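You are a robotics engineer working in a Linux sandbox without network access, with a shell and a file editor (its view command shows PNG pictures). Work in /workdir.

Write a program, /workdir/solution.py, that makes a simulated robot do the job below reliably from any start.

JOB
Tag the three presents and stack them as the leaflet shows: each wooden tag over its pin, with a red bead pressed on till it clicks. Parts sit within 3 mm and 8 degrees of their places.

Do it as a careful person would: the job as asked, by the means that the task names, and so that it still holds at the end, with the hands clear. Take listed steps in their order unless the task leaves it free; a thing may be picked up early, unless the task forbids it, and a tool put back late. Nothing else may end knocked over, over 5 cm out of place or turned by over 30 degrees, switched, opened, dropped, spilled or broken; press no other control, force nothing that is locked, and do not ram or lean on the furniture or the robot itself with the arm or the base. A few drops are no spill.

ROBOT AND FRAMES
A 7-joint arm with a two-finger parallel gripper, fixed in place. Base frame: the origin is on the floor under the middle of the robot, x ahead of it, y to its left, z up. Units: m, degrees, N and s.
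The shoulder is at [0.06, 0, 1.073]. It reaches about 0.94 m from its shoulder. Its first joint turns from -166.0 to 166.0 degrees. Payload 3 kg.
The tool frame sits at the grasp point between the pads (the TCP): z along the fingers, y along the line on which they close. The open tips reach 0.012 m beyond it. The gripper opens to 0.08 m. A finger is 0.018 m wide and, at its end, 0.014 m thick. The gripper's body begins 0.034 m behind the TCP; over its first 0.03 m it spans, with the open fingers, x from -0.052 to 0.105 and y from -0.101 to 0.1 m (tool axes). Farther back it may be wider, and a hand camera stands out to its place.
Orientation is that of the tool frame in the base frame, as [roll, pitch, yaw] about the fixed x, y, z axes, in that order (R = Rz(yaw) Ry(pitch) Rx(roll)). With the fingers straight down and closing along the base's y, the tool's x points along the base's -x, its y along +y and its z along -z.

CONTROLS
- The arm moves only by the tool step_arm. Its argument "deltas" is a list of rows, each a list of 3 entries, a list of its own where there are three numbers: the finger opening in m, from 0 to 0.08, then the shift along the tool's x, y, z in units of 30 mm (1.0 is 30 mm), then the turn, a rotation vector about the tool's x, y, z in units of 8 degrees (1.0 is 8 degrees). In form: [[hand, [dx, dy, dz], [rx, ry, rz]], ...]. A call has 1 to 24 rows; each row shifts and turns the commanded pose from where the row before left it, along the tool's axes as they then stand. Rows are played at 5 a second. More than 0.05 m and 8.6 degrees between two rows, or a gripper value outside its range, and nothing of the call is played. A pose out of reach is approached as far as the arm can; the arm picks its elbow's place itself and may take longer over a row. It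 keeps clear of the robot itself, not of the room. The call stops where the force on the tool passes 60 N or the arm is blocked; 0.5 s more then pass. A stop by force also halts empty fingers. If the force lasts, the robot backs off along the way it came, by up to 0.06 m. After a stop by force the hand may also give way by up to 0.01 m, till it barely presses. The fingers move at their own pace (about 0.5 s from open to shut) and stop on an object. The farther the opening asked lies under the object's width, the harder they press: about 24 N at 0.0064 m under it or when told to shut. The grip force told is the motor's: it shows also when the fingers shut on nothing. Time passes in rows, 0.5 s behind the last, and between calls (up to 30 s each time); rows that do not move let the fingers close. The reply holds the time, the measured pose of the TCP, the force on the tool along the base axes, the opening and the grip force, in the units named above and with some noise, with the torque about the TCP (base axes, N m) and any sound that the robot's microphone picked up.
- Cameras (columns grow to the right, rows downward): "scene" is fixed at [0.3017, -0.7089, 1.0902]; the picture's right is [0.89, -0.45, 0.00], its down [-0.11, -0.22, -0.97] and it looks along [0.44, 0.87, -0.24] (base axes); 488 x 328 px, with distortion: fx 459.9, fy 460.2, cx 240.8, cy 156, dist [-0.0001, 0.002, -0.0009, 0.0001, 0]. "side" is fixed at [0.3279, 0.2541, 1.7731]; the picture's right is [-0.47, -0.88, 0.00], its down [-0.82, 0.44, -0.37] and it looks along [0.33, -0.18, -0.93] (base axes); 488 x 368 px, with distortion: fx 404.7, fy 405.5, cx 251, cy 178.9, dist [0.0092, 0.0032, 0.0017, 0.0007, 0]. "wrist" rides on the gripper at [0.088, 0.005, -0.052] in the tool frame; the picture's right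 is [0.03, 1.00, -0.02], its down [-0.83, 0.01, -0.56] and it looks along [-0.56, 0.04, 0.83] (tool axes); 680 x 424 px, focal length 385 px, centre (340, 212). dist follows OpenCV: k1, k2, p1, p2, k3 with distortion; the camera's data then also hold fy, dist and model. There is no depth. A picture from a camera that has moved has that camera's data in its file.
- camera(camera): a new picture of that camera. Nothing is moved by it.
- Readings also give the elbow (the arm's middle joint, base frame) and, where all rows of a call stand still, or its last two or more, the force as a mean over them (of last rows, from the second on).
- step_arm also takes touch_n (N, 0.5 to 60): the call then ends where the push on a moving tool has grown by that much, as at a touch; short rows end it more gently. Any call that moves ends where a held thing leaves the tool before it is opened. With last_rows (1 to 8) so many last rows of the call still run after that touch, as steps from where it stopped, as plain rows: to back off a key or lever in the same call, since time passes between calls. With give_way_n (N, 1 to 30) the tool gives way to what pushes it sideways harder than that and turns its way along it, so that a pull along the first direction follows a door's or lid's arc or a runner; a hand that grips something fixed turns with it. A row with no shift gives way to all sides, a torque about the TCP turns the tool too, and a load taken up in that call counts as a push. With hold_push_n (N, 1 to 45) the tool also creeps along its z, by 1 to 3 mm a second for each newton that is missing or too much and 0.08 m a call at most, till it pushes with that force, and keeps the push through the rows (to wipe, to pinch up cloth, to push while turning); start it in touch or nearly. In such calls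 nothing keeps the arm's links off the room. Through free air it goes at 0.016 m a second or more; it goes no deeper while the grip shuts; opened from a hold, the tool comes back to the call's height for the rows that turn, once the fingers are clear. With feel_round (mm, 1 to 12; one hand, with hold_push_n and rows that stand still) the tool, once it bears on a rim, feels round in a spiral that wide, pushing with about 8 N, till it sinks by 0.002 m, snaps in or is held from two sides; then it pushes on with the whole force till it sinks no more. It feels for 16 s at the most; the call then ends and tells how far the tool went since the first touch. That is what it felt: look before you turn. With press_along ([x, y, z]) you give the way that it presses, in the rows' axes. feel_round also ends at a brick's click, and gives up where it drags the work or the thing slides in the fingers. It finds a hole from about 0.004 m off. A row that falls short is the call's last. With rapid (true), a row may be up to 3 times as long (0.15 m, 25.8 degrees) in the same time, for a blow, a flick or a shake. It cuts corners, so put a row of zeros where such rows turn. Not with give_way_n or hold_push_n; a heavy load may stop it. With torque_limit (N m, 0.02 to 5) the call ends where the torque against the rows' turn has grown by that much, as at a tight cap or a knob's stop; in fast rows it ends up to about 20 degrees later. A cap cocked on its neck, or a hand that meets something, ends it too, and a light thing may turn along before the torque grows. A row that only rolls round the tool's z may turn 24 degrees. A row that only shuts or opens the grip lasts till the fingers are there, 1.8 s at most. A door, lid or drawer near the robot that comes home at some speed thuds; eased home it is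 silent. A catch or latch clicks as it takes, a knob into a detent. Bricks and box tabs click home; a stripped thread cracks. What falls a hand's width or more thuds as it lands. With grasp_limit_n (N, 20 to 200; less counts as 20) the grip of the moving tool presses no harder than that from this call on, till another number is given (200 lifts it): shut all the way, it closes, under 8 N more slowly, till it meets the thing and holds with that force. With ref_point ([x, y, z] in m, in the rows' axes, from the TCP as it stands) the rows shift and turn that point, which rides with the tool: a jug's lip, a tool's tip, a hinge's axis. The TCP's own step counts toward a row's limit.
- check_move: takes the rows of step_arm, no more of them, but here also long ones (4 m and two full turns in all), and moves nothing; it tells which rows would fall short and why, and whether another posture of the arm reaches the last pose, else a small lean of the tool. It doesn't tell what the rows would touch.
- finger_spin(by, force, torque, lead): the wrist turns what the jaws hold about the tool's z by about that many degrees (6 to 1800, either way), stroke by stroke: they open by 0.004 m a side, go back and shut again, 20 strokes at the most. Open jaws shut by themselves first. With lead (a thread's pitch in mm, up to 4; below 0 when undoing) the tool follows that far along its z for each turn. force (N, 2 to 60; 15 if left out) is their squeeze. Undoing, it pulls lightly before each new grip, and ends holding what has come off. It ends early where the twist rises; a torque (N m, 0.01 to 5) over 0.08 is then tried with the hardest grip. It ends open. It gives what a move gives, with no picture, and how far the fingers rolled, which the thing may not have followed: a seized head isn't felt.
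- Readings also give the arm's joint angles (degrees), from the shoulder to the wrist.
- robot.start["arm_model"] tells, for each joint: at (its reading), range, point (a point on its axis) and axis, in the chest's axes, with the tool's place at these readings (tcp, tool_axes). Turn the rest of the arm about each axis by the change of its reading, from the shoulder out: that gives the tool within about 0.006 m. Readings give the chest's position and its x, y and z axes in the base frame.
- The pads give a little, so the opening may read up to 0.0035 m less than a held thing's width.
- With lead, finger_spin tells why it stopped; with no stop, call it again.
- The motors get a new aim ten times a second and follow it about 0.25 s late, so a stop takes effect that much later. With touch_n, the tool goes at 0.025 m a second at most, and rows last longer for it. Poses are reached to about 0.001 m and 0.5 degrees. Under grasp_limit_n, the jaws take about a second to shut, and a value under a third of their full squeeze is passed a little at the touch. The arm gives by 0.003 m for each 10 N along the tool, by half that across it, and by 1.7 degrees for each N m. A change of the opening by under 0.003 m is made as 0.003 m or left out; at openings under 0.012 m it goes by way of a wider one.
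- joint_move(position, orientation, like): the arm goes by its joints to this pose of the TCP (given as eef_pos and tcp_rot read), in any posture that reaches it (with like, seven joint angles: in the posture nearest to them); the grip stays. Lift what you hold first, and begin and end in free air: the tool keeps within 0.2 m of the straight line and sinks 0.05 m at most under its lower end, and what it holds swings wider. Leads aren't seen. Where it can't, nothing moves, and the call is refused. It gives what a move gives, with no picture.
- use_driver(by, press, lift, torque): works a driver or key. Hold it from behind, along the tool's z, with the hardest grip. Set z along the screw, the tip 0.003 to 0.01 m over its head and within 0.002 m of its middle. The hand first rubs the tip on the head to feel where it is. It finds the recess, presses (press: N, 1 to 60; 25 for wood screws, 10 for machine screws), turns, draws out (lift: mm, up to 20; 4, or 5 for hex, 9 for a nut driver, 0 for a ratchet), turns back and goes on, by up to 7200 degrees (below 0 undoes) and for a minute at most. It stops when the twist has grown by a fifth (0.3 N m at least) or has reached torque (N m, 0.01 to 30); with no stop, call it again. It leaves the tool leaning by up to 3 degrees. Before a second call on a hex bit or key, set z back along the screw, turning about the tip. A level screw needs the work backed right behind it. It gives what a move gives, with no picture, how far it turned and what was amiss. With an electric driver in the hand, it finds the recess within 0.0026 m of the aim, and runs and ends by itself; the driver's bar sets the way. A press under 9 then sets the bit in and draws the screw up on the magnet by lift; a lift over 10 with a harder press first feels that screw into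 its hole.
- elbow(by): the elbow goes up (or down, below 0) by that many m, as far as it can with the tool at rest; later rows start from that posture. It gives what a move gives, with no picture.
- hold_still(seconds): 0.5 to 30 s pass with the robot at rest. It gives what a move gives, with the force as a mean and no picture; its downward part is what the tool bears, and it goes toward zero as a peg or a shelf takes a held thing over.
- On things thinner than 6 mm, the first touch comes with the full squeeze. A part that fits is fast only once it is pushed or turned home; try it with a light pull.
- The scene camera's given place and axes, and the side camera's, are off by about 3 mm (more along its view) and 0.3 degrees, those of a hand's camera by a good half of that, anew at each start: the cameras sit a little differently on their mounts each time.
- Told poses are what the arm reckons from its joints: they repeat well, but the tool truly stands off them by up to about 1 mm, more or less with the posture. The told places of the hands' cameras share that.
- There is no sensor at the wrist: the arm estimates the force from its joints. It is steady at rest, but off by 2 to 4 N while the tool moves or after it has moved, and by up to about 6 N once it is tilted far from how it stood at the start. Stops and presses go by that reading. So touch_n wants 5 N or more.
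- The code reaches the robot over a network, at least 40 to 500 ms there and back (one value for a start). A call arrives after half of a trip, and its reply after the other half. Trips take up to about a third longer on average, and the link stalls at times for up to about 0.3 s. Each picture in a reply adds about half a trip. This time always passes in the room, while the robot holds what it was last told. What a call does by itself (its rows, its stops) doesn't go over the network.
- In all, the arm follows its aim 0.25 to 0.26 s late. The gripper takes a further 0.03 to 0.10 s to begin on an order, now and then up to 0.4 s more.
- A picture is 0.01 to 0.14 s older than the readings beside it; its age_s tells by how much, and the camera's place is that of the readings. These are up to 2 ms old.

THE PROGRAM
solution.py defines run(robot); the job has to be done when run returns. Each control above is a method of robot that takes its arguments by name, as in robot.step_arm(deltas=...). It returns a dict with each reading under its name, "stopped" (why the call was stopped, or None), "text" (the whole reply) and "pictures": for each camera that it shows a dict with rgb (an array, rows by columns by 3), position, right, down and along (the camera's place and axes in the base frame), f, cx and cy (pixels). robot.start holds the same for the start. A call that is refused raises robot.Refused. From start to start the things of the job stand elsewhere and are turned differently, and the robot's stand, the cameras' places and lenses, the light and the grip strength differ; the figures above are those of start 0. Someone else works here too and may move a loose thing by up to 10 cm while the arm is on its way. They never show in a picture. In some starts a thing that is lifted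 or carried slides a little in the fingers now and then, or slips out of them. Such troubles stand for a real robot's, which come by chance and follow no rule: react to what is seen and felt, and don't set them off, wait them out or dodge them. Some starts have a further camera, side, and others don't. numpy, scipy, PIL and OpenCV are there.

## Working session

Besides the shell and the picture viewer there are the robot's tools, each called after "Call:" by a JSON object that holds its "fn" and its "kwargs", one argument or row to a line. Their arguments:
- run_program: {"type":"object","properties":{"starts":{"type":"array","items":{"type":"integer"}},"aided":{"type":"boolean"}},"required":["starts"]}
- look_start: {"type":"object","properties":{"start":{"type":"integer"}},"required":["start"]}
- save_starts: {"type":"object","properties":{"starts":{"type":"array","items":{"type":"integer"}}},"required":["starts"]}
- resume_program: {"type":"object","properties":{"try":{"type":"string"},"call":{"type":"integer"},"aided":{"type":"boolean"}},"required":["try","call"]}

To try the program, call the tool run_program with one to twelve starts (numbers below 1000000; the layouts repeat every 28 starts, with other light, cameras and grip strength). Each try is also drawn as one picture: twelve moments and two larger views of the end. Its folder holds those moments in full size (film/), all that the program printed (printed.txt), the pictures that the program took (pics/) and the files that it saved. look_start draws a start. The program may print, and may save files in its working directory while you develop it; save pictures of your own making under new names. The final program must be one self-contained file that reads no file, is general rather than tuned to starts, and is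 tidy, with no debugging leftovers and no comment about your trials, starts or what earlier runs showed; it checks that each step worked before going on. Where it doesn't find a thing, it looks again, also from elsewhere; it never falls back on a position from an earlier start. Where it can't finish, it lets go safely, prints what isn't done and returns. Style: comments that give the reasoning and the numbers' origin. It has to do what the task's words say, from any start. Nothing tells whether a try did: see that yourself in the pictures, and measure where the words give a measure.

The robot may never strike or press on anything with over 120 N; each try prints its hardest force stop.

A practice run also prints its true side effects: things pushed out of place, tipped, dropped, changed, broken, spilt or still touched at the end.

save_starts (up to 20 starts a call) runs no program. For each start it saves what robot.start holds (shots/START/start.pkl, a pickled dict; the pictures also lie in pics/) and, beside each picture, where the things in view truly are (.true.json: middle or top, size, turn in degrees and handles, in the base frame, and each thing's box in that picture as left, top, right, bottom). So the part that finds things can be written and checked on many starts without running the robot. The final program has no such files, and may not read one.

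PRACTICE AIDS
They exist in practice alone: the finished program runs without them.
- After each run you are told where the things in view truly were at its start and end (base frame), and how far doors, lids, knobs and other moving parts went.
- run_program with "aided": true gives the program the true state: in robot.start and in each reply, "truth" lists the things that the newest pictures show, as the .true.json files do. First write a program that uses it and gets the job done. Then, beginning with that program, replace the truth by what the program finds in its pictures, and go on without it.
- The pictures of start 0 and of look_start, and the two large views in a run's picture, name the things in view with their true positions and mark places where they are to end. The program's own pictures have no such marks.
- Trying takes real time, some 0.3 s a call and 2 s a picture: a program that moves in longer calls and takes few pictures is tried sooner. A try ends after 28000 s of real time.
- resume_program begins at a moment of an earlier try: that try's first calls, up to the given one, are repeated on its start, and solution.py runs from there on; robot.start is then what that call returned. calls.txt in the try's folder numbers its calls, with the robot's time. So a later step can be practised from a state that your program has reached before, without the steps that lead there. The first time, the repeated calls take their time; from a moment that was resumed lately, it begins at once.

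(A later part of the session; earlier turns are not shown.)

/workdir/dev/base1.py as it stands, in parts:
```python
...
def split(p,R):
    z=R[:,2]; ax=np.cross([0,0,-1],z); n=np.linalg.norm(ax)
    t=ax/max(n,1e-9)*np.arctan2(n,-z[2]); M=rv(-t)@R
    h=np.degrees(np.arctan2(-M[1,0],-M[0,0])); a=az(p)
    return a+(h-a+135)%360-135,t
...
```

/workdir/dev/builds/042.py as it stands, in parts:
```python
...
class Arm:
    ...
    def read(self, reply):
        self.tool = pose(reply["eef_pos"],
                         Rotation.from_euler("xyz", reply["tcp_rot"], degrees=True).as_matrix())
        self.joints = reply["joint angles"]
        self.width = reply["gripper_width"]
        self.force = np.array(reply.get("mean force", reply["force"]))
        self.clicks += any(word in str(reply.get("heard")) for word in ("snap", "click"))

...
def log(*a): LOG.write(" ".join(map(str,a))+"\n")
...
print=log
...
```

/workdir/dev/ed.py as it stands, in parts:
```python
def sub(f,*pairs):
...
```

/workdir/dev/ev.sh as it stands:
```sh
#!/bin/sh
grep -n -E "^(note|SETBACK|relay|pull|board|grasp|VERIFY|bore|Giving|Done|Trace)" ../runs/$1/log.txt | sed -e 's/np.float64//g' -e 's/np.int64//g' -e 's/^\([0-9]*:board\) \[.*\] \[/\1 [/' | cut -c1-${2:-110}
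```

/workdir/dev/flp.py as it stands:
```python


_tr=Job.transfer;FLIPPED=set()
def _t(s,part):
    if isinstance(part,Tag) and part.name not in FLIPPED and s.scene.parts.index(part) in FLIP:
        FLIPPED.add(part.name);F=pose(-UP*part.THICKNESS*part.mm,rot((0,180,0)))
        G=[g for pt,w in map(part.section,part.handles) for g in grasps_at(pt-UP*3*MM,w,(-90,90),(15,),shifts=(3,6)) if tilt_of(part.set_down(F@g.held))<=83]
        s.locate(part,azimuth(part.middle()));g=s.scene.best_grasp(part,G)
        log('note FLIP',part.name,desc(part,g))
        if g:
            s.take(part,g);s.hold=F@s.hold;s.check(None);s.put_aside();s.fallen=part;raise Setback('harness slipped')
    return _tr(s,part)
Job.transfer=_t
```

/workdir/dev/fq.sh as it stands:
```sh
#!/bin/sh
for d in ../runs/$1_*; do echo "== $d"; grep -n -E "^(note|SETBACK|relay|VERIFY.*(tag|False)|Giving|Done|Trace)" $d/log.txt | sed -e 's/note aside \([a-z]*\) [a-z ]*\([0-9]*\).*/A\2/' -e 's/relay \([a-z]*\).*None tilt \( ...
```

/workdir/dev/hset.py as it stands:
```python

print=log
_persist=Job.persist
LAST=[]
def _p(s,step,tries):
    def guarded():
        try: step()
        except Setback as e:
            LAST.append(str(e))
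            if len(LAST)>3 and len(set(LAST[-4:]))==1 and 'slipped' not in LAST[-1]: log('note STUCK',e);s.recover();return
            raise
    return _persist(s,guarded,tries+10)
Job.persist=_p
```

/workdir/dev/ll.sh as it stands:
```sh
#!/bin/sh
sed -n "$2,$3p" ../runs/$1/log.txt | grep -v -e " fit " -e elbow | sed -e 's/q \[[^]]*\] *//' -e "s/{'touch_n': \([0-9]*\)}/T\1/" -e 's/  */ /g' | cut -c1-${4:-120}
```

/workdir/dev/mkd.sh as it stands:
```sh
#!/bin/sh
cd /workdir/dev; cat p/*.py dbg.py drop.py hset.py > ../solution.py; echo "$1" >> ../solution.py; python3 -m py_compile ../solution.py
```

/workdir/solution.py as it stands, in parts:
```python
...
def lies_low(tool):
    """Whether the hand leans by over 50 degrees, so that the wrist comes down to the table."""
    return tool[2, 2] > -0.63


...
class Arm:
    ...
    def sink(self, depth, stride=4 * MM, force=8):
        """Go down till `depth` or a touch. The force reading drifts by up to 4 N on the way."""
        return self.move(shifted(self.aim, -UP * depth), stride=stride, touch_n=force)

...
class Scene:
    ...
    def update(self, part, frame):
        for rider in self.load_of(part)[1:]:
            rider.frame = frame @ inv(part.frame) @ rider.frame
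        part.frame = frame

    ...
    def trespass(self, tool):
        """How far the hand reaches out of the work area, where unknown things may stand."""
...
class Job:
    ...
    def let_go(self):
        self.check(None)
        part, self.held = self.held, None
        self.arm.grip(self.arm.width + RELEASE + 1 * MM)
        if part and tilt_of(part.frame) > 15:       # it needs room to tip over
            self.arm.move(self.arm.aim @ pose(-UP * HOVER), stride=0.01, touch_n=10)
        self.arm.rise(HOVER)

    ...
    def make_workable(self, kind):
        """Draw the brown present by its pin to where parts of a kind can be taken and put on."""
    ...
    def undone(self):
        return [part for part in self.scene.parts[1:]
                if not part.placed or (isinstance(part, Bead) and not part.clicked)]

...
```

```bash
cd /workdir/dev; cat ed.py; ./ev.sh 042_start231 130; cat ../runs/042_start231/printed.txt | tail -20 | cut -c1-150; ls ../runs/042_start231
```

```text
def sub(f,*pairs):
    import glob
    p=glob.glob('/workdir/dev/p/%s*.py'%f)[0] if f[0].isdigit() else f
    g=open(p).read()
    for a,b in zip(pairs[::2],pairs[1::2]):
        assert g.count(a)==1,(g.count(a),a)
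        g=g.replace(a,b)
    open(p,'w').write(g)
30:board [474.6 452.1 743.2] yaw -48.0 tilt 0.0
64:grasp green present 0.5s y0 sh0 L[0 0] tw52
98:VERIFY green present True [0.41 0.   0.11]
103:grasp starry present 0.4s y0 sh0 L[0 0] tw-54
137:VERIFY starry present True [0.59 0.   0.37]
143:pull [-12.5   21.65   0.  ] 0.006 2646
170:board [474.  452.4 743.2] yaw -48.0 tilt 0.0
210:note FLIP reindeer tag 2.2s y-36 sh0 L[-15   0] tw11
229:note aside reindeer tag 80.0 [78.95 30.62 -0.  ] -112.058
236:SETBACK harness slipped
256:board [474.4 452.  743.2] yaw -47.9 tilt 0.0
298:grasp reindeer tag None
299:relay reindeer tag None tilt 180.0
300:note slide [ -0. -25.   0.] [-0. -0.  0.]
314:board [474.3 452.2 743.2] yaw -48.0 tilt 0.0
355:grasp reindeer tag None
356:relay reindeer tag 14.2f y-32 sh0 L[170   0] tw-78 tilt 180.0
380:note aside reindeer tag 80.001 [71.92 53.76 -0.  ] -126.822
406:grasp reindeer tag 5.4s y-41 sh0 L[20  0] tw-122
412:SETBACK the reindeer tag isn't where it was
421:board [488.8 436.8 743.2] yaw -47.7 tilt 0.0
486:grasp starry present 1.0s y-21 sh0 L[0 0] tw4
518:VERIFY starry present True [0.75 0.   0.17]
528:grasp reindeer tag 4.7f y-41 sh0 L[0 0] tw-118
566:VERIFY reindeer tag True [0.49 0.   0.05]
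578:note FLIP nutcracker tag 1.4s y-40 sh0 L[15  0] tw-5
594:note aside nutcracker tag 75.001 [79.47 42.07 -0.  ] -97.71
602:SETBACK harness slipped
630:board [500.  414.  743.2] yaw -47.3 tilt 0.0
672:pull [-30.    51.96   0.  ] 0.03 2646
685:grasp nutcracker tag None
686:relay nutcracker tag 13.7f y-37 sh0 L[165   0] tw88 tilt 180.0
707:note aside nutcracker tag 75.005 [40.58 79.95 -0.  ] -62.304
724:grasp nutcracker tag None
725:relay nutcracker tag None tilt 36.742
726:SETBACK the nutcracker tag can't be gripped where it lies
734:board [500.4 414.  743.2] yaw -47.3 tilt 0.0
772:grasp nutcracker tag 3.4f y-40 sh0 L[0 0] tw-62
789:Giving up: <class '<run_path>.Nutcracker'>.
calls.txt
cov.txt
film
film.png
log.txt
pics
pics.pkl
printed.txt
solution.py
```

```bash
cd /workdir/dev; sed -n 356,421p ../runs/042_start231/log.txt | grep -v -e " fit " | sed -e 's/  */ /g' | cut -c1-190; echo ......; sed -n 578,630p ../runs/042_start231/log.txt | grep -v -e " fit " | sed -e 's/  */ /g' | cut -c1-190
```

```text
relay reindeer tag 14.2f y-32 sh0 L[170 0] tw-78 tilt 180.0
 #158 299.8 step_ n=12 [464. 346.1 812.4] F [-0.1, 1.5, -1.2] w 48.6 q [47, 24, -5, 131, -19, 25, 97] 
 #159 301.5 step_ n=2 {'touch_n': 10} [463.9 345.3 787.9] F [0.6, 2.0, 1.1] w 48.6 q [47, 27, -6, 130, -20, 22, 98] 
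 #160 pic 45
reindeer tag is 0.98 488.0 [490.3 328.8 743.2] yaw 82.9 tilt 180.0
 #161 303.3 step_ n=4 [464.7 345.8 786.7] F [-1.7, -0.5, 1.1] w 48.6 q [47, 28, -6, 130, -20, 22, 98] 
settle 0 [-0.64 -0.33 0.45]
 #162 306.0 step_ n=10 {'touch_n': 6} [464.1 345. 756.5] F [0.2, 0.5, 1.1] w 48.6 q [48, 32, -7, 129, -20, 18, 99] stopped in row 10: the force on the tool changed by as much as was asked; t
 #163 307.1 step_ n=2 [464.5 346.1 756.7] F [-0.05, 0.4, 0.31] w 31.7 q [48, 32, -7, 129, -20, 18, 99] 
 #164 308.5 step_ n=2 [464.5 346.1 756.8] F [-0.26, 0.17, -0.32] w 26.8 q [48, 32, -7, 129, -20, 18, 99] 
 #165 309.5 step_ n=2 [464.1 346. 776.5] F [0.7, -0.4, -0.5] w 26.8 q [48, 29, -6, 130, -20, 21, 98] 
 #166 pic 46
 TRUTH big brown present (0.495, 0.516, 0.771) 143.0 0
 TRUTH slim green present (0.493, 0.517, 0.814) 143.0 0
 TRUTH reindeer tag (0.48, 0.338, 0.764) 53.0 180
 TRUTH nutcracker tag (0.687, 0.313, 0.752) -70.0 0
 TRUTH red bead (0.651, 0.245, 0.751) 27.0 0
reindeer tag is 0.84 107.0 [490.6 329.2 762.8] yaw -137.6 tilt 179.9
hold change [0.1 0.2 0.2] yaw -0.1 tilt 0.2
note aside reindeer tag 80.001 [71.92 53.76 -0. ] -126.822
 #167 316.6 step_ n=1 [464.2 345.5 806.2] F [-1.3, 0.8, 0.3] w 26.8 q [47, 25, -6, 131, -19, 24, 97] 
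 #168 320.4 step_ n=16 [237.1 597.4 891.1] F [-1.0, 0.2, -0.5] w 26.8 q [7, 55, 54, 118, 82, 48, 22] 
 #169 324.4 step_ n=3 {'touch_n': 10} [236.4 596.8 810.8] F [-2.8, -2.0, 2.4] w 26.8 q [12, 65, 48, 112, 79, 49, 17] 
 #170 325.8 step_ n=4 {'touch_n': 6} [236. 596.7 796.8] F [-2.9, -0.2, 2.6] w 26.8 q [13, 66, 47, 111, 78, 49, 17] 
 #171 326.9 step_ n=2 [236.1 596.6 796.8] F [-2.68, -0.18, 2.75] w 35.9 q [13, 66, 47, 111, 78, 49, 17] 
 #172 328.7 step_ n=4 {'touch_n': 10} [253.6 573.5 797.4] F [-5.1, -0.7, 2.8] w 35.9 q [10, 64, 46, 113, 76, 51, 17] 
 #173 329.9 step_ n=3 [254.4 572.4 826.9] F [-1.5, -0.8, -1.0] w 35.9 q [8, 61, 48, 116, 78, 51, 19] 
 #174 331.2 step_ n=2 [254.2 572.7 883.3] F [-3.0, -0.3, 1.4] w 35.9 q [5, 54, 53, 120, 80, 50, 22] 
 #175 335.2 step_ n=15 [224.5 611.8 905.8] F [-0.15, 0.6, -0.16] w 80.1 q [97, 28, -24, 108, 16, 47, 119] 
 #176 pic 47
 TRUTH big brown present (0.509, 0.5, 0.771) 143.0 0
 TRUTH slim green present (0.507, 0.501, 0.814) 144.0 0
 TRUTH starry present (0.445, 0.548, 0.814) 149.0 0
 TRUTH reindeer tag (0.255, 0.578, 0.744) 41.0 0
 TRUTH nutcracker tag (0.702, 0.298, 0.752) -70.0 0
 TRUTH candy cane tag (0.645, 0.351, 0.752) 136.0 0
 TRUTH red bead (0.604, 0.29, 0.751) 17.0 0
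 TRUTH red bead (0.527, 0.245, 0.751) -82.0 0
 TRUTH red bead (0.666, 0.23, 0.751) 28.0 0
reindeer tag is 0.77 488.0 [242. 592.5 756.2] yaw 40.9 tilt 59.4
grasp reindeer tag 5.4s y-41 sh0 L[20 0] tw-122
 #177 339.8 step_ n=7 [241.4 594. 835.2] F [-0.4, -0.5, -0.4] w 48.0 q [118, 62, -51, 84, 15, 78, 118] 
 #178 341.1 step_ n=2 {'touch_n': 10} [241.2 594.2 820.4] F [-0.2, 1.5, 0.3] w 48.0 q [118, 63, -50, 83, 15, 77, 119] 
 #179 pic 48
SETBACK the reindeer tag isn't where it was
 #180 343.4 step_ n=2 [240.9 594.1 840.2] F [0.1, 0.6, -0.4] w 48.0 q [120, 64, -55, 84, 19, 79, 116] 
Trying again: the reindeer tag isn't where it was.
 #181 348.1 step_ n=20 [ 483.2 218.6 1142.5] F [0.06, 0.38, 0.14] w 80.1 q [143, 29, -125, 123, 24, 75, -20] 
 #182 349.3 elbow n=0 {'by': 0.2} [ 483.3 218.6 1142.4] F [-0.7, -0.3, -0.8] w 80.1 q [158, 21, -137, 124, 15, 72, -12] {'out of reach, approached as far as the arm can': 'row 1'}
 #183 pic 49
 #184 354.0 step_ n=13 [ 248.7 438.6 1142.1] F [0.8, 0.1, -0.5] w 80.1 q [129, 98, -132, 116, 78, 131, -56] {'out of reach, approached as far as the arm can': "row 11 (row 11: the arm would 
 #185 354.9 elbow n=0 {'by': 0.2} [ 248.6 438.7 1142.2] F [0.0, 0.8, -0.2] w 80.1 q [129, 98, -132, 116, 78, 132, -56] {'out of reach, approached as far as the arm can': 'row 1'}
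 #186 pic 50
board [(np.float64(0.97), np.float64(343.0)), (np.float64(0.97), np.float64(343.0)), (np.float64(0.1), np.float64(343.0)), (np.float64(0.1), np.float64(342.0)), (np.float64(0.01), np.float64
......
note FLIP nutcracker tag 1.4s y-40 sh0 L[15 0] tw-5
 #251 460.8 step_ n=6 [702.1 299.1 791.6] F [-1.2, 0.9, -0.5] w 48.0 q [32, 46, -7, 100, 10, 20, -1] 
 #252 pic 70
nutcracker tag is 0.992 557.0 [739. 311.4 753.9] yaw -70.0 tilt 0.0
 #253 462.6 step_ n=4 [702.3 297.7 792. ] F [0.1, 0.9, -1.2] w 48.0 q [32, 46, -7, 100, 10, 20, -1] 
settle 0 [ 0.12 0.64 -0.15]
 #254 464.7 step_ n=8 {'touch_n': 8} [702.1 298.1 762. ] F [-2.0, -0.2, 2.0] w 48.0 q [32, 49, -7, 98, 10, 18, -1] 
 #255 465.9 step_ n=2 [701.9 298.4 761.5] F [-0.62, -1.13, 0.39] w 26.4 q [31, 49, -6, 98, 10, 18, -1] 
 #256 466.9 step_ n=2 [701.7 298. 782. ] F [-2.4, 0.6, -1.3] w 26.4 q [32, 47, -7, 99, 10, 19, -1] 
 #257 pic 71
 TRUTH nutcracker tag (0.702, 0.298, 0.772) -70.0 0
nutcracker tag is 0.889 410.0 [738.6 311.5 774.2] yaw -69.9 tilt 0.2
hold change [-0.2 0. -0.2] yaw 0.0 tilt 0.2
note aside nutcracker tag 75.001 [79.47 42.07 -0. ] -97.71
 #258 475.6 step_ n=18 [526.1 333.8 821. ] F [-2.4, 1.1, 2.6] w 26.4 q [-9, 56, 27, 103, 62, 80, 31] 
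 #259 476.8 step_ n=2 {'touch_n': 10} [525.8 333.6 809.1] F [-2.3, 0.2, 1.6] w 26.4 q [-9, 57, 26, 102, 61, 80, 30] 
 #260 477.8 elbow n=0 {'by': 0.2} [525.7 334.3 809.4] F [-2.9, -1.4, 2.2] w 26.4 q [-3, 55, 20, 102, 66, 84, 28] {'out of reach, approached as far as the arm can': 'row 1'}
 #261 479.1 step_ n=4 {'touch_n': 6} [525.8 334. 795. ] F [-3.0, 0.6, 1.1] w 26.4 q [-3, 57, 19, 100, 65, 84, 28] 
 #262 480.1 step_ n=2 [525.8 334. 794.9] F [-2.94, 0.68, 1.13] w 35.2 q [-3, 57, 19, 100, 65, 84, 28] 
 #263 481.9 step_ n=4 {'touch_n': 10} [539.5 307.5 795.3] F [-4.8, 2.7, -0.9] w 35.2 q [-4, 58, 18, 99, 63, 87, 29] 
 #264 483.0 step_ n=3 [539.6 307.5 826. ] F [-2.2, -1.4, -0.9] w 35.2 q [-5, 53, 19, 102, 64, 87, 30] 
SETBACK harness slipped
 #265 484.0 step_ n=2 [539.3 307.5 845.3] F [-3.2, -0.8, 1.6] w 35.2 q [-6, 51, 19, 103, 65, 87, 31] 
Trying again: harness slipped.
 #266 488.8 step_ n=21 [ 472.7 301.5 1002.8] F [-0.09, 0.03, 0.86] w 79.6 q [12, -2, 24, 131, 1, 50, -1] 
 #267 489.7 elbow n=0 {'by': 0.2} [ 472.7 301.5 1002.8] F [0.0, 0.1, 0.8] w 79.6 q [12, -2, 24, 131, 1, 50, -1] {'out of reach, approached as far as the arm can': 'row 1'}
 #268 pic 72
 TRUTH big brown present (0.519, 0.477, 0.771) 144.0 0
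 TRUTH slim green present (0.517, 0.479, 0.814) 144.0 0
 TRUTH starry present (0.449, 0.529, 0.814) 144.0 0
 TRUTH reindeer tag (0.576, 0.429, 0.788) 144.0 0
 TRUTH nutcracker tag (0.537, 0.309, 0.744) -148.0 180
 TRUTH candy cane tag (0.656, 0.329, 0.752) 137.0 0
 TRUTH red bead (0.616, 0.268, 0.751) 17.0 0
 TRUTH red bead (0.539, 0.223, 0.751) -82.0 0
 TRUTH red bead (0.678, 0.208, 0.751) 28.0 0
 #269 495.8 step_ n=8 [528.6 374. 912.2] F [0.5, 0.0, 0.0] w 79.6 q [15, 22, 25, 116, -13, 44, -24] 
 #270 496.6 elbow n=0 {'by': 0.2} [528.6 373.8 912.3] F [0.5, 0.3, -0.1] w 79.6 q [15, 22, 25, 116, -13, 44, -24] {'out of reach, approached as far as the arm can': 'row 1'}
 #271 pic 73
nutcracker tag is 1.0 557.0 [557.6 358.4 786.8] yaw -138.3 tilt 63.1
 #272 497.8 step_ n=1 [528.9 373.5 937.2] F [-0.8, -0.6, 0.2] w 79.6 q [14, 20, 26, 115, -12, 47, -25] 
 #273 500.7 step_ n=12 [ 492.6 203.8 1141.4] F [-1.26, 0.82, -0.48] w 79.6 q [5, -15, 19, 124, 5, 71, -5] 
 #274 pic 74
 #275 504.1 step_ n=13 [ 259.9 434.4 1141.4] F [0.19, 0.71, 0.44] w 79.6 q [25, -18, 36, 124, 11, 72, -9] 
 #276 505.5 elbow n=0 {'by': 0.2} [ 260.3 434.2 1141.3] F [-1.0, 0.0, 0.1] w 79.6 q [49, -15, 15, 124, 4, 71, -4] {'out of reach, approached as far as the arm can': 'row 1'}
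 #277 pic 75
board [(np.float64(0.97), np.float64(336.0)), (np.float64(0.97), np.float64(336.0)), (np.float64(0.1), np.float64(335.0)), (np.float64(0.01), np.float64(335.0)), (np.float64(0.02), np.float6
```

View /workdir/runs/042_start231/film.png

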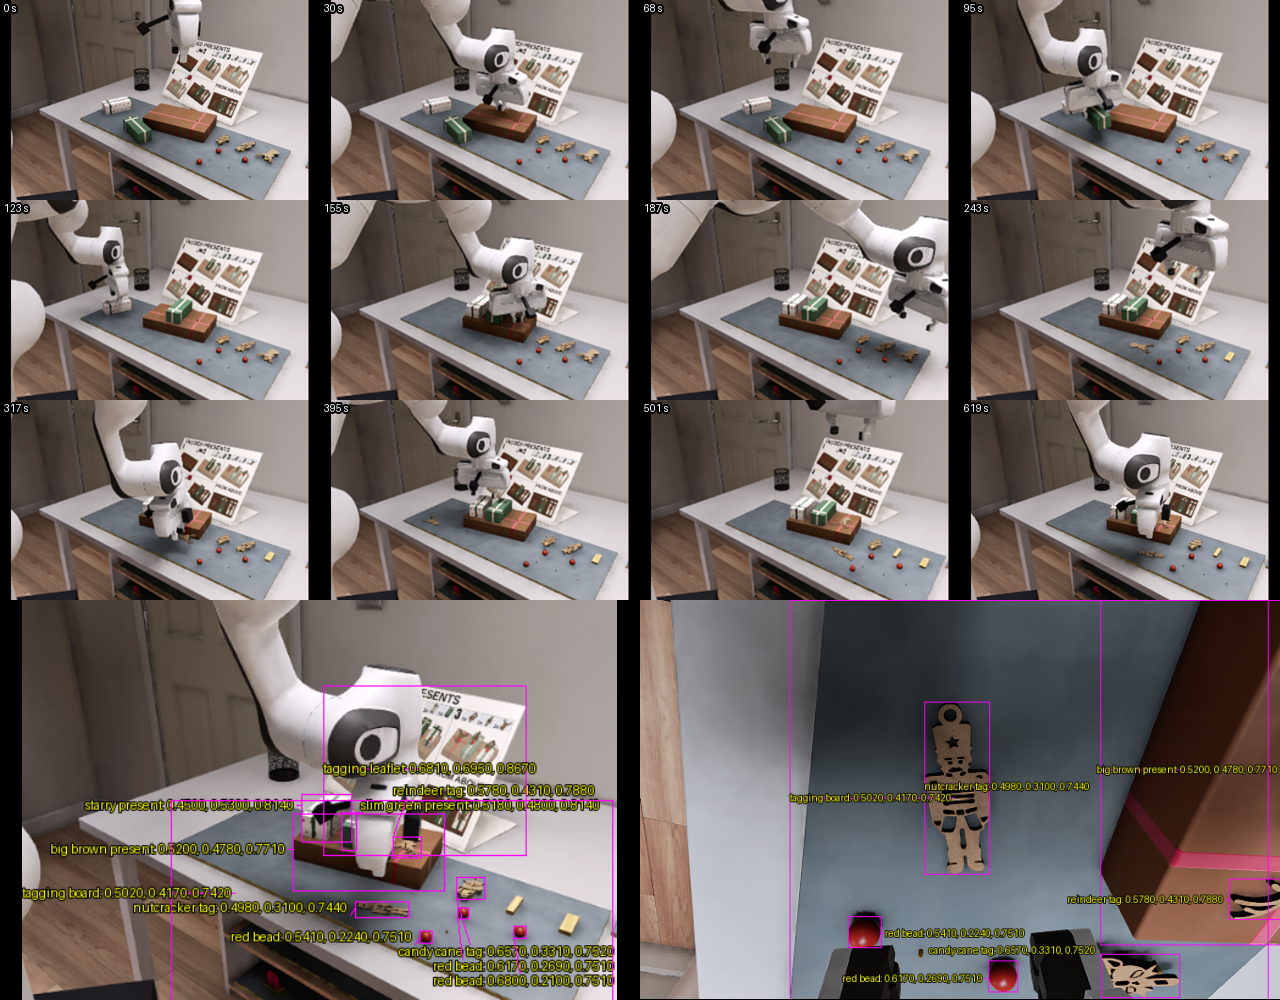

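```bash
cd /workdir/dev; cp -r p old/p042; cat > /tmp/e.py <<'EOF'
import sys; sys.path.insert(0,'/workdir/dev')
from ed import sub
sub('30','''    """A box with a pin where its two ribbons cross; its origin is the middle of its top."""
''','''    """A box with a pin where its two ribbons cross; its origin is the middle of its top."""
    KIND = "present"
''','''    """A flat cut-out; its origin is the middle of its hole, on the upper face."""
''','''    """A flat cut-out; its origin is the middle of its hole, on the upper face."""
    KIND = "tag"
''','''    """A ball with a flat, bored foot; its origin is the ball's centre."""
''','''    """A ball with a flat, bored foot; its origin is the ball's centre."""
    KIND = "bead"
''')
sub('70','''                put_on = {Present: self.set_present, Tag: self.thread_tag, Bead: self.thread_bead}
                return put_on[type(part)]()
''','''                return {"present": self.set_present, "tag": self.thread_tag,
                        "bead": self.thread_bead}[part.KIND]()
''','self.make_workable(type(part))','self.make_workable(part.KIND)',
'if isinstance(part, kind)])','if part.KIND == kind])',
'if type(part) is type(undone[0]) and part','if part.KIND == undone[0].KIND and part',
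'''        arm, scene, part, targets = self.arm, self.scene, self.held, []
''','''        arm, scene, part, options = self.arm, self.scene, self.held, []
''','''                targets.append(place @ held)
''','''                options.append((place, place @ held))
''','''        if not targets:
''','''        if not options:
''','''        target = min(targets, key=scene.trespass)
''','''        place, target = min(options, key=lambda option: scene.trespass(option[1]))
''','''        arm.sink(0.014, force=6)
        self.let_go()
''','''        # A low hand stops short: it sags, and would drag the board along if it touched it.
        arm.sink(0.008 if lies_low(target) else 0.014, force=6)
        self.let_go()
        scene.update(part, place)
''')
EOF
python3 /tmp/e.py && ./mkd.sh "WHICH=();SHARE=(0,.9);SEED=3;FLIP=(3,4,5)"; cat flp.py >> ../solution.py; python3 -m py_compile ../solution.py; cp ../solution.py builds/043.py; grep -n "type(\|KIND" p/*.py | grep -v astype
```

```text
p/30_vision.py:116:    KIND = "present"
p/30_vision.py:181:    KIND = "tag"
p/30_vision.py:271:    KIND = "bead"
p/70_job.py:435:            wanted = scene.room_wanted([part for part in self.undone() if part.KIND == kind])
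p/70_job.py:532:                        "bead": self.thread_bead}[part.KIND]()
p/70_job.py:548:        self.make_workable(part.KIND)
p/70_job.py:626:                if part.KIND == undone[0].KIND and part is self.undone()[0]:
```

Call:
{"fn": "run_program", "kwargs": {
  "starts": [231,222,208,228],
  "aided": true
}}

```text
start 231: the program ran to its end; ended at 790 s after 475 calls; force stops 0; side effects: none; picture: runs/043_start231/film.png
truly, at the start (base frame, m): big brown present middle [0.507, 0.495, 0.771], turned 142.0 degrees; slim green present middle [0.342, 0.464, 0.771], turned 21.0 degrees; starry present middle [0.273, 0.681, 0.771], turned 109.0 degrees; reindeer tag middle [0.733, 0.253, 0.752], turned 121.0 degrees; nutcracker tag middle [0.686, 0.312, 0.752], turned -70.0 degrees; candy cane tag middle [0.63, 0.366, 0.752], turned 136.0 degrees; red bead middle [0.588, 0.305, 0.751], turned 16.0 degrees; red bead middle [0.511, 0.261, 0.751], turned -83.0 degrees; red bead middle [0.65, 0.245, 0.751], turned 27.0 degrees; tagging board middle [0.475, 0.453, 0.742], turned -48.0 degrees
truly, at the end (base frame, m): big brown present middle [0.502, 0.513, 0.771], turned 148.0 degrees; slim green present middle [0.499, 0.515, 0.814], turned 147.0 degrees; starry present middle [0.429, 0.56, 0.814], turned 148.0 degrees; reindeer tag middle [0.563, 0.47, 0.788], turned 147.0 degrees; nutcracker tag middle [0.497, 0.512, 0.831], turned 147.0 degrees; candy cane tag middle [0.427, 0.556, 0.831], turned 147.0 degrees; red bead middle [0.476, 0.479, 0.841], turned 48.0 degrees; red bead middle [0.556, 0.458, 0.798], turned -51.0 degrees; red bead middle [0.409, 0.53, 0.841], turned 59.0 degrees; tagging board middle [0.484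, 0.456, 0.742], turned -47.0 degrees; tagging leaflet middle [0.681, 0.695, 0.867], turned -60.0 degrees

start 222: the program ran to its end; ended at 991 s after 514 calls; force stops 0; side effects: none; picture: runs/043_start222/film.png
truly, at the start (base frame, m): big brown present middle [0.564, 0.408, 0.786], turned -119.0 degrees; slim green present middle [0.335, 0.598, 0.786], turned 103.0 degrees; starry present middle [0.443, 0.716, 0.786], turned -44.0 degrees; reindeer tag middle [0.802, 0.13, 0.767], turned 123.0 degrees; nutcracker tag middle [0.755, 0.194, 0.767], turned -37.0 degrees; candy cane tag middle [0.71, 0.257, 0.767], turned 143.0 degrees; red bead middle [0.565, 0.168, 0.766], turned 107.0 degrees; red bead middle [0.726, 0.039, 0.766], turned -104.0 degrees; red bead middle [0.665, 0.175, 0.766], turned 98.0 degrees; tagging board middle [0.572, 0.373, 0.757], turned -58.0 degrees
truly, at the end (base frame, m): big brown present middle [0.523, 0.429, 0.786], turned -100.0 degrees; slim green present middle [0.524, 0.426, 0.829], turned -100.0 degrees; starry present middle [0.509, 0.344, 0.829], turned -100.0 degrees; reindeer tag middle [0.54, 0.503, 0.803], turned -100.0 degrees; nutcracker tag middle [0.528, 0.425, 0.847], turned -100.0 degrees; candy cane tag middle [0.512, 0.343, 0.847], turned -100.0 degrees; red bead middle [0.553, 0.501, 0.813], turned 22.0 degrees; red bead middle [0.544, 0.337, 0.857], turned 20.0 degrees; red bead middle [0.566, 0.418, 0.857], turned 104.0 degrees; tagging board middle [0.573, 0.373, 0.757], turned -58.0 degrees; tagging leaflet middle [0.826, 0.528, 0.882], turned -63.0 degrees

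start 208: the program ran to its end; ended at 740 s after 405 calls; force stops 0; side effects: none; picture: runs/043_start208/film.png
truly, at the start (base frame, m): big brown present middle [0.519, 0.48, 0.774], turned 46.0 degrees; slim green present middle [0.47, 0.66, 0.774], turned -2.0 degrees; starry present middle [0.35, 0.737, 0.774], turned 80.0 degrees; reindeer tag middle [0.775, 0.232, 0.756], turned 126.0 degrees; nutcracker tag middle [0.725, 0.3, 0.756], turned 112.0 degrees; candy cane tag middle [0.674, 0.352, 0.756], turned 128.0 degrees; red bead middle [0.722, 0.16, 0.755], turned 98.0 degrees; red bead middle [0.668, 0.185, 0.755], turned 139.0 degrees; red bead middle [0.562, 0.222, 0.755], turned -100.0 degrees; tagging board middle [0.532, 0.449, 0.747], turned -52.0 degrees
truly, at the end (base frame, m): big brown present middle [0.519, 0.48, 0.774], turned 46.0 degrees; slim green present middle [0.521, 0.483, 0.817], turned 46.0 degrees; starry present middle [0.58, 0.541, 0.817], turned 46.0 degrees; reindeer tag middle [0.465, 0.431, 0.791], turned 45.0 degrees; nutcracker tag middle [0.517, 0.486, 0.834], turned 46.0 degrees; candy cane tag middle [0.576, 0.543, 0.834], turned 45.0 degrees; red bead middle [0.554, 0.565, 0.844], turned 120.0 degrees; red bead middle [0.491, 0.512, 0.844], turned 161.0 degrees; red bead middle [0.455, 0.439, 0.801], turned 161.0 degrees; tagging board middle [0.532, 0.449, 0.747], turned -52.0 degrees; tagging leaflet middle [0.766, 0.684, 0.871], turned -37.0 degrees

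start 228: the program ran to its end; ended at 2577 s after 1275 calls; force stops 1, the hardest at 60 N; side effects: none; picture: runs/043_start228/film.png
truly, at the start (base frame, m): big brown present middle [0.473, 0.604, 0.78], turned 165.0 degrees; slim green present middle [0.309, 0.665, 0.78], turned 163.0 degrees; starry present middle [0.207, 0.83, 0.78], turned 75.0 degrees; reindeer tag middle [0.738, 0.442, 0.762], turned -47.0 degrees; nutcracker tag middle [0.672, 0.486, 0.762], turned -19.0 degrees; candy cane tag middle [0.616, 0.518, 0.762], turned 142.0 degrees; red bead middle [0.677, 0.314, 0.761], turned -110.0 degrees; red bead middle [0.551, 0.365, 0.761], turned 20.0 degrees; red bead middle [0.578, 0.378, 0.761], turned 58.0 degrees
truly, at the end (base frame, m): big brown present middle [0.443, 0.622, 0.78], turned 165.0 degrees; slim green present middle [0.44, 0.622, 0.822], turned 165.0 degrees; starry present middle [0.362, 0.643, 0.822], turned 166.0 degrees; reindeer tag middle [0.511, 0.6, 0.797], turned 165.0 degrees; nutcracker tag middle [0.439, 0.619, 0.838], turned 165.0 degrees; candy cane tag middle [0.361, 0.639, 0.838], turned 166.0 degrees; red bead middle [0.429, 0.583, 0.848], turned -13.0 degrees; red bead middle [0.354, 0.61, 0.848], turned -63.0 degrees; red bead middle [0.508, 0.587, 0.806], turned 126.0 degrees; tagging board middle [0.448, 0.555, 0.753], turned -32.0 degrees; tagging leaflet middle [0.633, 0.803, 0.878], turned -41.0 degrees
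```

```bash
cd /workdir/dev; ./fq.sh 043; cat rep.py | head -40
```

```text
== ../runs/043_start208
141: FLIP reindeer 2.5s 159:A80 166:h 226:Rreindeer0 241:A0 299:VreindeerT 303: FLIP nutcracker 1.4s 319:A75 326:h 378:Rnutcracker180 399:A70 484:VnutcrackerT 488: FLIP candy 2.3s 506:A75 513:h 561:Rcandy180 578:A75 641:VcandyT 824:Done: the presents are stacked and tagged, and all three beads hav 
== ../runs/043_start222
155: FLIP reindeer 2.1s 168:A80 174:h 360:R-reindeer0 361:slide 417:Rreindeer0 432:A0 484:VreindeerT 488: FLIP nutcracker 1.3s 504:A75 511:h 570:R-nutcracker180 571:slide 616:Rnutcracker180 635:A75 654:R-nutcracker0 655:slide 743:VnutcrackerT 747: FLIP candy 1.8s 763:A75 770:h 823:Rcandy180 839:A75 905:VcandyT 985:! red bead isn't where it was 1143:Done: the presents are stacked and tagged, and all three beads ha 
== ../runs/043_start228
101:Rstarry0 115:A0 222: FLIP reindeer 1.9s 236:A75 243:h 294:Rreindeer180 309:A75 337:! reindeer tag slipped out of the fingers 392:Rreindeer0 407:A0 459:VreindeerT 463: FLIP nutcracker 1.3s 476:A75 483:h 591:Rnutcracker180 598:! nutcracker tag isn't where it was 638:Rnutcracker180 659:A75 722:VnutcrackerT 726: FLIP candy 1.8s 740:A75 748:h 852:Rcandy180 872:A75 894:Rcandy180 915:A75 939:Rcandy180 958:A75 979:Rcandy180 999:A75 1041:Rcandy180 1060:A75 1099:Rcandy180 1118:A75 1125:! candy cane tag can't be gripped so that it goes in place 1185:Rstarry0 1198:A0 1265:Rcandy180 1284:A75 1306:Rcandy180 1325:A75 1348:Rcandy180 1367:A75 1389:Rcandy180 1408:A75 1432:Rcandy180 1451:A75 1485:R-candy66 1486:! candy cane tag can't be gripped where it lies 1585:R-candy75 1586:! candy cane tag can't be gripped where it lies 1643:Rcandy180 1662:A75 1710:Rcandy180 1729:A75 1752:Rcandy180 1772:A75 1803:Rcandy180 1822:A75 1843:Rcandy180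 1862:A75 1884:Rcandy180 1903:A75 1910:! candy cane tag can't be gripped so that it goes in place 1960:Rcandy180 1979:A75 2019:Rcandy180 2038:A75 2063:Rcandy180 2084:A75 2106:Rcandy180 2121:A75 2214:VcandyT 2470:Done: the presents are stacked and tagged, and all three beads ha 
== ../runs/043_start231
339: FLIP reindeer 2.5s 357:A80 364:h 424:Rreindeer0 441:A0 520:VreindeerT 529: FLIP nutcracker 1.4s 555:A75 561:h 635:Rnutcracker180 651:A80 723:VnutcrackerT 727: FLIP candy 1.3s 741:A75 748:h 800:Rcandy180 822:A75 894:VcandyT 1089:Done: the presents are stacked and tagged, and all three beads ha 
# rep.py NNN [v] : short report of a batch
import sys,glob,re
for d in sorted(glob.glob(f'/workdir/runs/{sys.argv[1]}_*'),key=lambda d:int(d.split('start')[1])):
    L=open(d+'/log.txt').read().splitlines()
    s=int(d.split('start')[1]);out=[]
    n=0;ins=[];g='';seen={}
    for l in L:
        m=re.match(r'\s+#(\d+) ',l)
        if m: n=m.group(1)
        if l.startswith('grasp'): g=l[6:];th=0
        if l.startswith('threaded'): th+=1
        if l.startswith(('SETBACK','relay','pull','Traceback','note')) or (l.startswith('VERIFY') and 'False' in l) or (l.startswith('bead down') and not l.startswith('bead down 0 0')) or (l.startswith('threaded') and th>1):
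            seen[l]=seen.get(l,0)+1
            if seen[l]<3: out.append(f"   {n} {l[:130]}"+(f' <{g}>' if l.startswith(('SETBACK','threaded')) else ''))
        elif l.startswith('INSPECT'):
            v=[float(x) for x in re.findall(r'\d+\.\d*',l)];ins.append(('!' if 'True' in l else '')+f'{v[0]:.1f}'+(f'/{v[2]:.1f}' if 'bead' not in l else ''))
    print('==',d.split('/')[-1],'L',s%28,'n',n,' '.join(ins))
    for o in out: print(re.sub(r'(?<=\S) +',' ',o))
```

```bash
cd /workdir/dev; ./ll.sh 043_start228 850 960 150 | grep -v -e "TRUTH [^c]" -e settle | head -90; grep -n "force on the tool passed\|passes\|60 N" ../runs/043_start228/log.txt | cut -c1-250 | head; for s in 208 222 231; do grep -E "relay candy|note aside candy" ../runs/043_start$s/log.txt; done
```

```text
candy cane tag is 1.0 548.0 [158.2 633.1 753.6] yaw 16.4 tilt 180.0
grasp candy cane tag None
relay candy cane tag 13.6f y-15 sh0 L[-165 0] tw39 tilt 180.0
 #420 766.0 step_ n=9 [154.8 647. 798.1] F [0.4, -1.1, 1.0] w 46.8 
 #422 pic 113
candy cane tag is 0.995 548.0 [158.2 633.1 753.6] yaw 57.6 tilt 180.0
 #423 768.9 step_ n=4 [153.7 646.5 798. ] F [0.9, 0.1, 2.0] w 46.8 
 #424 771.6 step_ n=10 T6 [154.7 646.6 767.7] F [1.0, 0.1, 3.0] w 46.8 stopped in row 10: the force on the tool changed by as much as was asked; the c
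 #425 772.9 step_ n=2 [154.7 646.6 767.6] F [1.22, -0.07, 1.74] w 29.9 
 #426 774.1 step_ n=2 [154.9 647. 769.2] F [1.25, -0.65, 2.61] w 24.1 
 #427 775.1 step_ n=2 [154.4 645.9 787.5] F [1.2, -0.3, 2.0] w 23.8 
 #428 pic 114
 TRUTH candy cane tag (0.144, 0.662, 0.755) 24.0 180
candy cane tag is 0.99 527.0 [156.3 634.8 753.5] yaw 85.6 tilt 179.6
hold change [-0.4 -3.1 18.4] yaw 6.3 tilt 0.5
note aside candy cane tag 75.004 [57.34 69.78 -0. ] -122.096
 #429 783.1 step_ n=24 [142.1 634.3 856.5] F [-1.9, -1.6, 2.0] w 23.8 
 #430 783.9 step_ n=1 [141.4 634.7 856.6] F [-1.1, -3.5, 1.5] w 23.8 
 #431 786.1 step_ n=2 T10 [141.2 634.1 821.4] F [-1.8, -1.6, 3.6] w 23.8 
 #432 787.3 step_ n=3 T6 [141.6 634.6 813.8] F [-1.1, -2.8, 4.1] w 23.8 
 #433 788.5 step_ n=2 [141.5 634.6 813.8] F [-1.07, -2.75, 4.18] w 32.8 
 #434 790.3 step_ n=3 T10 [164.2 615.2 813.7] F [-3.3, -1.8, 2.8] w 32.8 
 #435 791.5 step_ n=3 [164.3 614.6 843.2] F [-1.9, -2.1, 1.2] w 32.8 
 #436 797.7 step_ n=24 [146.5 639. 877.1] F [0.5, 0.0, 0.8] w 79.9 
 #437 799.7 step_ n=7 [142. 644.9 883.3] F [1.21, -0.42, 0.65] w 79.9 
 #439 pic 115
 #440 805.2 step_ n=12 [ 144. 577.4 1018. ] F [1.11, 0.86, 0.96] w 79.9 
 #441 pic 116
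 #442 813.8 step_ n=8 [150.5 665.4 879.2] F [1.8, 0.2, 0.9] w 79.9 
 #443 pic 117
candy cane tag is 0.994 548.0 [156. 634.5 753.6] yaw -33.7 tilt 180.0
grasp candy cane tag None
relay candy cane tag 13.7f y-15 sh0 L[-165 0] tw32 tilt 180.0
 #444 816.5 step_ n=6 [153.9 648.8 799. ] F [1.1, -0.9, 0.6] w 47.2 
 #445 pic 118
candy cane tag is 0.98 548.0 [156.3 634.6 753.6] yaw 47.7 tilt 180.0
 #446 818.2 step_ n=4 [153.7 648.8 798. ] F [0.7, -0.8, 0.6] w 47.2 
 #447 820.9 step_ n=10 T6 [154.5 649.2 767.6] F [1.2, -0.6, 3.7] w 47.2 stopped in row 10: the force on the tool changed by as much as was asked; the 
 #448 822.2 step_ n=2 [154.4 649.2 767.6] F [1.2, 0.02, 2.32] w 29.9 
 #449 823.2 step_ n=2 [154.9 648.8 769.4] F [0.65, -1.48, 4.74] w 24.1 
 #450 824.2 step_ n=2 [154.7 648.7 787.1] F [0.6, -0.8, -0.8] w 24.1 
 #451 pic 119
 TRUTH candy cane tag (0.145, 0.664, 0.755) 19.0 180
candy cane tag is 0.974 530.0 [155. 635.3 753.6] yaw 97.1 tilt 179.7
hold change [-1.5 -1.2 17.7] yaw 4.9 tilt 0.3
note aside candy cane tag 75.001 [71.34 55.25 -0. ] -131.369
 #452 836.1 step_ n=24 [181.9 652.7 885.7] F [-0.6, -2.5, 1.5] w 24.1 
 #453 837.1 step_ n=2 [184.7 652.8 885.7] F [-2.2, -0.9, 1.0] w 24.1 
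 #454 839.8 step_ n=3 T10 [184.8 653.8 839. ] F [-2.2, -2.7, 4.3] w 24.1 
 #455 841.1 step_ n=3 T6 [185.1 653. 834.8] F [-0.8, -1.6, 2.1] w 24.1 stopped in row 3: the force on the tool changed by as much as was asked; the co
 #456 842.4 step_ n=2 [184.9 653.1 834.8] F [-1.47, -2.37, 2.36] w 33.1 
 #457 844.2 step_ n=4 T10 [203.4 629.3 835.3] F [-1.8, -1.8, 2.8] w 33.1 
 #458 845.4 step_ n=3 [204. 629.6 864.6] F [-1.5, -2.4, 2.6] w 33.1 
 #459 846.8 step_ n=1 [203.7 629.8 889. ] F [-2.4, -2.3, 0.5] w 33.1 
 #460 852.6 step_ n=24 [192.6 658. 883.2] F [0.4, -0.3, 1.2] w 79.6 
 #461 854.6 step_ n=7 [189.6 664.2 883.6] F [1.36, -0.39, 0.29] w 79.6 
 #463 pic 120
 #464 859.9 step_ n=11 [ 188.3 599.1 1017.8] F [0.86, 2.14, 0.58] w 79.6 
 #465 pic 121
 #466 868.7 step_ n=8 [152.2 666.6 879.8] F [0.8, -0.3, 0.9] w 79.6 
 #467 pic 122
candy cane tag is 1.0 548.0 [154.8 635.5 753.6] yaw 111.8 tilt 180.0
grasp candy cane tag None
relay candy cane tag 13.7f y-15 sh0 L[-165 0] tw27 tilt 180.0
 #468 871.2 step_ n=6 [154.1 650.4 798.2] F [0.3, -0.6, 2.0] w 46.4 
 #469 pic 123
candy cane tag is 1.0 548.0 [155. 635.3 753.6] yaw 44.6 tilt 180.0
 #470 873.0 step_ n=4 [153.2 649.7 798.5] F [-1.3, -0.1, 1.2] w 46.4 
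 #471 875.7 step_ n=10 T6 [154.1 650.1 767.7] F [0.8, 0.0, 1.2] w 46.4 stopped in row 10: the force on the tool changed by as much as was asked; the c
 #472 876.9 step_ n=2 [154.1 650.1 767.7] F [0.81, 0.3, 0.65] w 29.5 
 #473 877.8 step_ n=2 [154. 649.5 768.9] F [0.75, -0.45, 2.28] w 22.7 stopped in row 2: the held thing left the tool; the commanded pose is now the me
 #474 878.8 step_ n=2 [153.9 648.8 788.9] F [0.5, 0.2, 0.1] w 22.7 
 #475 pic 124
 TRUTH candy cane tag (0.143, 0.669, 0.755) 19.0 180
candy cane tag is 0.99 520.0 [153.6 639.9 753.2] yaw 105.1 tilt 179.7
hold change [ 0.4 -5.4 20.3] yaw -0.2 tilt 0.3
note aside candy cane tag 75.004 [56.17 70.49 -0. ] -120.321
 #476 890.5 step_ n=24 [153.7 648.4 897.6] F [-2.2, -2.0, 1.8] w 22.7 
 #477 893.0 step_ n=3 T10 [153.8 648.4 856.3] F [-0.4, -2.1, 3.0] w 22.7 
1397:   #719 1428.0 step_ n=2  [149.1 674.7 769.2] F [2.03, -1.77, 4.23] w 22.7 q [72, 46, 10, 105, -6, 16, -18] stopped in row 1: the force on the tool passed its limit at 60 N (the readings are from after the stop); the c {'stops so far': '1, the h
1398:   #720 1429.1 step_ n=2  [149.  674.  788.9] F [1.5, 0.7, 0.8] w 22.7 q [71, 43, 11, 106, -6, 18, -18]  {'stops so far': '1, the hardest at 60 N'}
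1409:   #722 1439.8 step_ n=23  [154.1 649.5 897.5] F [-0.7, -2.9, 1.3] w 22.7 q [13, 67, 62, 110, 61, 43, 36]  {'stops so far': '1, the hardest at 60 N'}
1410:   #723 1442.3 step_ n=3 {'touch_n': 10} [153.7 648.8 855.6] F [0.4, -2.1, 2.7] w 22.7 q [16, 71, 58, 107, 59, 44, 34]  {'stops so far': '1, the hardest at 60 N'}
1411:   #724 1443.5 step_ n=3 {'touch_n': 6} [153.6 648.9 847.3] F [-0.4, -2.3, 3.4] w 22.7 q [16, 72, 58, 106, 59, 44, 33]  {'stops so far': '1, the hardest at 60 N'}
1412:   #725 1444.7 step_ n=2  [153.6 648.9 847.4] F [-0.39, -2.23, 3.39] w 31.7 q [16, 72, 58, 106, 59, 44, 33]  {'stops so far': '1, the hardest at 60 N'}
1413:   #726 1446.5 step_ n=4 {'touch_n': 10} [176.6 630.  847.6] F [-0.7, -0.3, 2.4] w 31.7 q [13, 71, 57, 108, 58, 46, 34]  {'stops so far': '1, the hardest at 60 N'}
1414:   #727 1447.7 step_ n=3  [177.3 630.1 877. ] F [-1.2, -1.6, 0.7] w 31.7 q [11, 67, 59, 110, 59, 46, 35]  {'stops so far': '1, the hardest at 60 N'}
1415:   #728 1449.1 step_ n=1  [177.1 629.8 898.2] F [-0.6, -2.7, 1.8] w 31.7 q [10, 65, 60, 112, 60, 46, 36]  {'stops so far': '1, the hardest at 60 N'}
1416:   #729 1455.0 step_ n=24  [158.2 657.1 883.4] F [1.5, -1.0, 0.5] w 79.9 q [48, 36, 35, 106, -12, 37, -27]  {'stops so far': '1, the hardest at 60 N'}
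note aside candy cane tag 75.001 [47.73 76.14 -0.  ] -64.159
relay candy cane tag 13.8f y-18 sh0 L[-165    0] tw105 tilt 180.0
note aside candy cane tag 75.0 [48.89 75.82 -0.  ] -67.091
note aside candy cane tag 75.0 [76.4  47.86 -0.  ] -87.902
relay candy cane tag 13.8f y-18 sh0 L[-165    0] tw99 tilt 180.0
note aside candy cane tag 75.001 [76.22 47.4  -0.  ] -87.893
note aside candy cane tag 75.0 [83.24 34.62 -0.  ] -104.77
relay candy cane tag 13.7f y-18 sh0 L[-165    0] tw56 tilt 180.0
note aside candy cane tag 75.0 [75.28 49.4  -0.  ] -94.242
```

```bash
cd /workdir/dev; cat > fg.py <<'EOF'
import glob,re,sys,collections
res=collections.defaultdict(list)
for d in sorted(glob.glob('/workdir/runs/0[2-9]*_*')):
    if int(d.split('/')[-1][:3])<int(sys.argv[1]): continue
    try:L=open(d+'/log.txt').read().splitlines()
    except: continue
    for i,l in enumerate(L):
        m=re.match(r'(relay|grasp) (\w+).* tag ([\d.]+)f (y-?\d+) (sh\d+) L\[ *(-?\d+) +(-?\d+)\]',l)
        if not m: continue
        z=[];w=[];hc=None;fs=''
        for k in L[i+1:i+40]:
            if k.startswith(('relay','grasp')): break
            mm=re.match(r'\s+#\d+ \S+ step_ n=(\d+) (\{.*?\})? *\[ *(\S+) +(\S+) +([\d.]+) *\] F.* w (\S+)',k)
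            if mm: z.append(float(mm.group(5)));w.append(float(mm.group(6)))
            if 'passed its limit' in k: fs='F'
            if k.startswith('SETBACK'): hc='S:'+k[-12:];break
            if k.startswith('hold change'):
                v=[float(x) for x in re.findall(r'-?\d+\.\d*',k)];hc='ok' if abs(v[2])<8 else 'MISS';break
        if hc and not 'it was' in hc: res[(m.group(2),m.group(4),m.group(6))].append(d.split('/')[-1].replace('_start',':')+' '+hc+fs+(' %.1f'%(z[-2]-z[-3]) if len(z)>3 else ''))
for k in sorted(res):
    c=collections.Counter(x.split()[1] for x in res[k]);print(k,dict(c),[x for x in res[k] if ' ok ' not in x][:4],[x.split()[-1] for x in res[k] if ' ok ' in x][:12])
EOF
python3 fg.py 30
```

```text
('candy', 'y-12', '-165') {'S:ndy': 3} ['030:216 S:ndy cane tag 2.6', '030:216 S:ndy cane tag 2.6', '030:216 S:ndy cane tag 2.5'] []
('candy', 'y-15', '-165') {'MISS': 19, 'MISSF': 1, 'ok': 1} ['043:228 MISS 1.6', '043:228 MISS 1.8', '043:228 MISS 1.2', '043:228 MISS 1.8'] ['0.0']
('candy', 'y-15', '0') {'ok': 19, 'S:arry': 6} ['037:225 S:arry present 22.1', '037:232 S:arry present 30.8', '037:232 S:arry present 31.4', '037:232 S:arry present 30.4'] ['-0.1', '0.0', '0.0', '0.0', '0.0', '0.0', '0.0', '0.0', '0.0', '0.0', '0.1', '0.2']
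('candy', 'y-16', '-10') {'S:ndy': 1} ['034:218 S:ndy cane tagF 1.8'] []
('candy', 'y-18', '-165') {'ok': 6} [] ['0.0', '0.0', '0.0', '0.0', '0.1', '0.1']
('candy', 'y-19', '-10') {'ok': 1} [] ['0.0']
('candy', 'y-20', '-5') {'S:arry': 8, 'ok': 1} ['037:225 S:arry present 32.0', '037:225 S:arry present 32.8', '037:225 S:arry present 33.1', '037:232 S:arry present 30.0'] ['0.1']
('candy', 'y-8', '-170') {'S:ndy': 8, 'S:': 4} ['031:216 S:ndy cane tagF 2.6', '031:216 S:ndy cane tag 2.3', '031:216 S:ndy cane tag 2.6', '031:216 S: the fingersF 0.4'] []
('nutcracker', 'y-13', '0') {'ok': 2} [] ['0.1', '0.0']
('nutcracker', 'y-16', '-165') {'ok': 1} [] ['0.0']
('nutcracker', 'y-18', '-5') {'ok': 1} [] ['0.0']
('nutcracker', 'y-27', '5') {'ok': 1} [] ['0.0']
('nutcracker', 'y-29', '165') {'ok': 3} [] ['0.0', '0.0', '0.0']
('nutcracker', 'y-32', '0') {'ok': 1} [] ['0.1']
('nutcracker', 'y-35', '-165') {'ok': 1} [] ['0.1']
('nutcracker', 'y-37', '165') {'ok': 3} [] ['0.2', '0.1', '0.1']
('nutcracker', 'y-40', '0') {'ok': 13} [] ['0.0', '0.0', '0.0', '0.0', '0.0', '0.2', '0.0', '0.0', '0.2', '0.0', '0.0', '0.1']
('nutcracker', 'y-44', '10') {'ok': 1} [] ['0.0']
('nutcracker', 'y-44', '170') {'ok': 1} [] ['0.0']
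('nutcracker', 'y-45', '165') {'ok': 2} [] ['0.1', '0.0']
('nutcracker', 'y-48', '0') {'ok': 1} [] ['-0.2']
('nutcracker', 'y-51', '-165') {'ok': 1} [] ['0.0']
('nutcracker', 'y-53', '-5') {'ok': 1} [] ['0.0']
('nutcracker', 'y-9', '10') {'ok': 1} [] ['0.0']
('reindeer', 'y-32', '170') {'ok': 1} [] ['0.1']
('reindeer', 'y-33', '165') {'ok': 3} [] ['0.2', '0.1', '0.0']
('reindeer', 'y-36', '0') {'ok': 5} [] ['0.0', '0.0', '0.1', '0.0', '0.1']
('reindeer', 'y-37', '10') {'ok': 1} [] ['0.0']
('reindeer', 'y-39', '-15') {'ok': 2} [] ['0.0', '0.0']
('reindeer', 'y-41', '0') {'ok': 13} [] ['0.0', '0.0', '0.0', '0.0', '0.0', '0.0', '0.0', '0.0', '0.1', '0.1', '0.0', '0.0']
('reindeer', 'y-42', '10') {'S:': 1} ['043:228 S: the fingers 16.8'] []
('reindeer', 'y-46', '-5') {'ok': 1} [] ['0.0']
('reindeer', 'y-46', '0') {'ok': 2} [] ['-0.1', '0.0']
```

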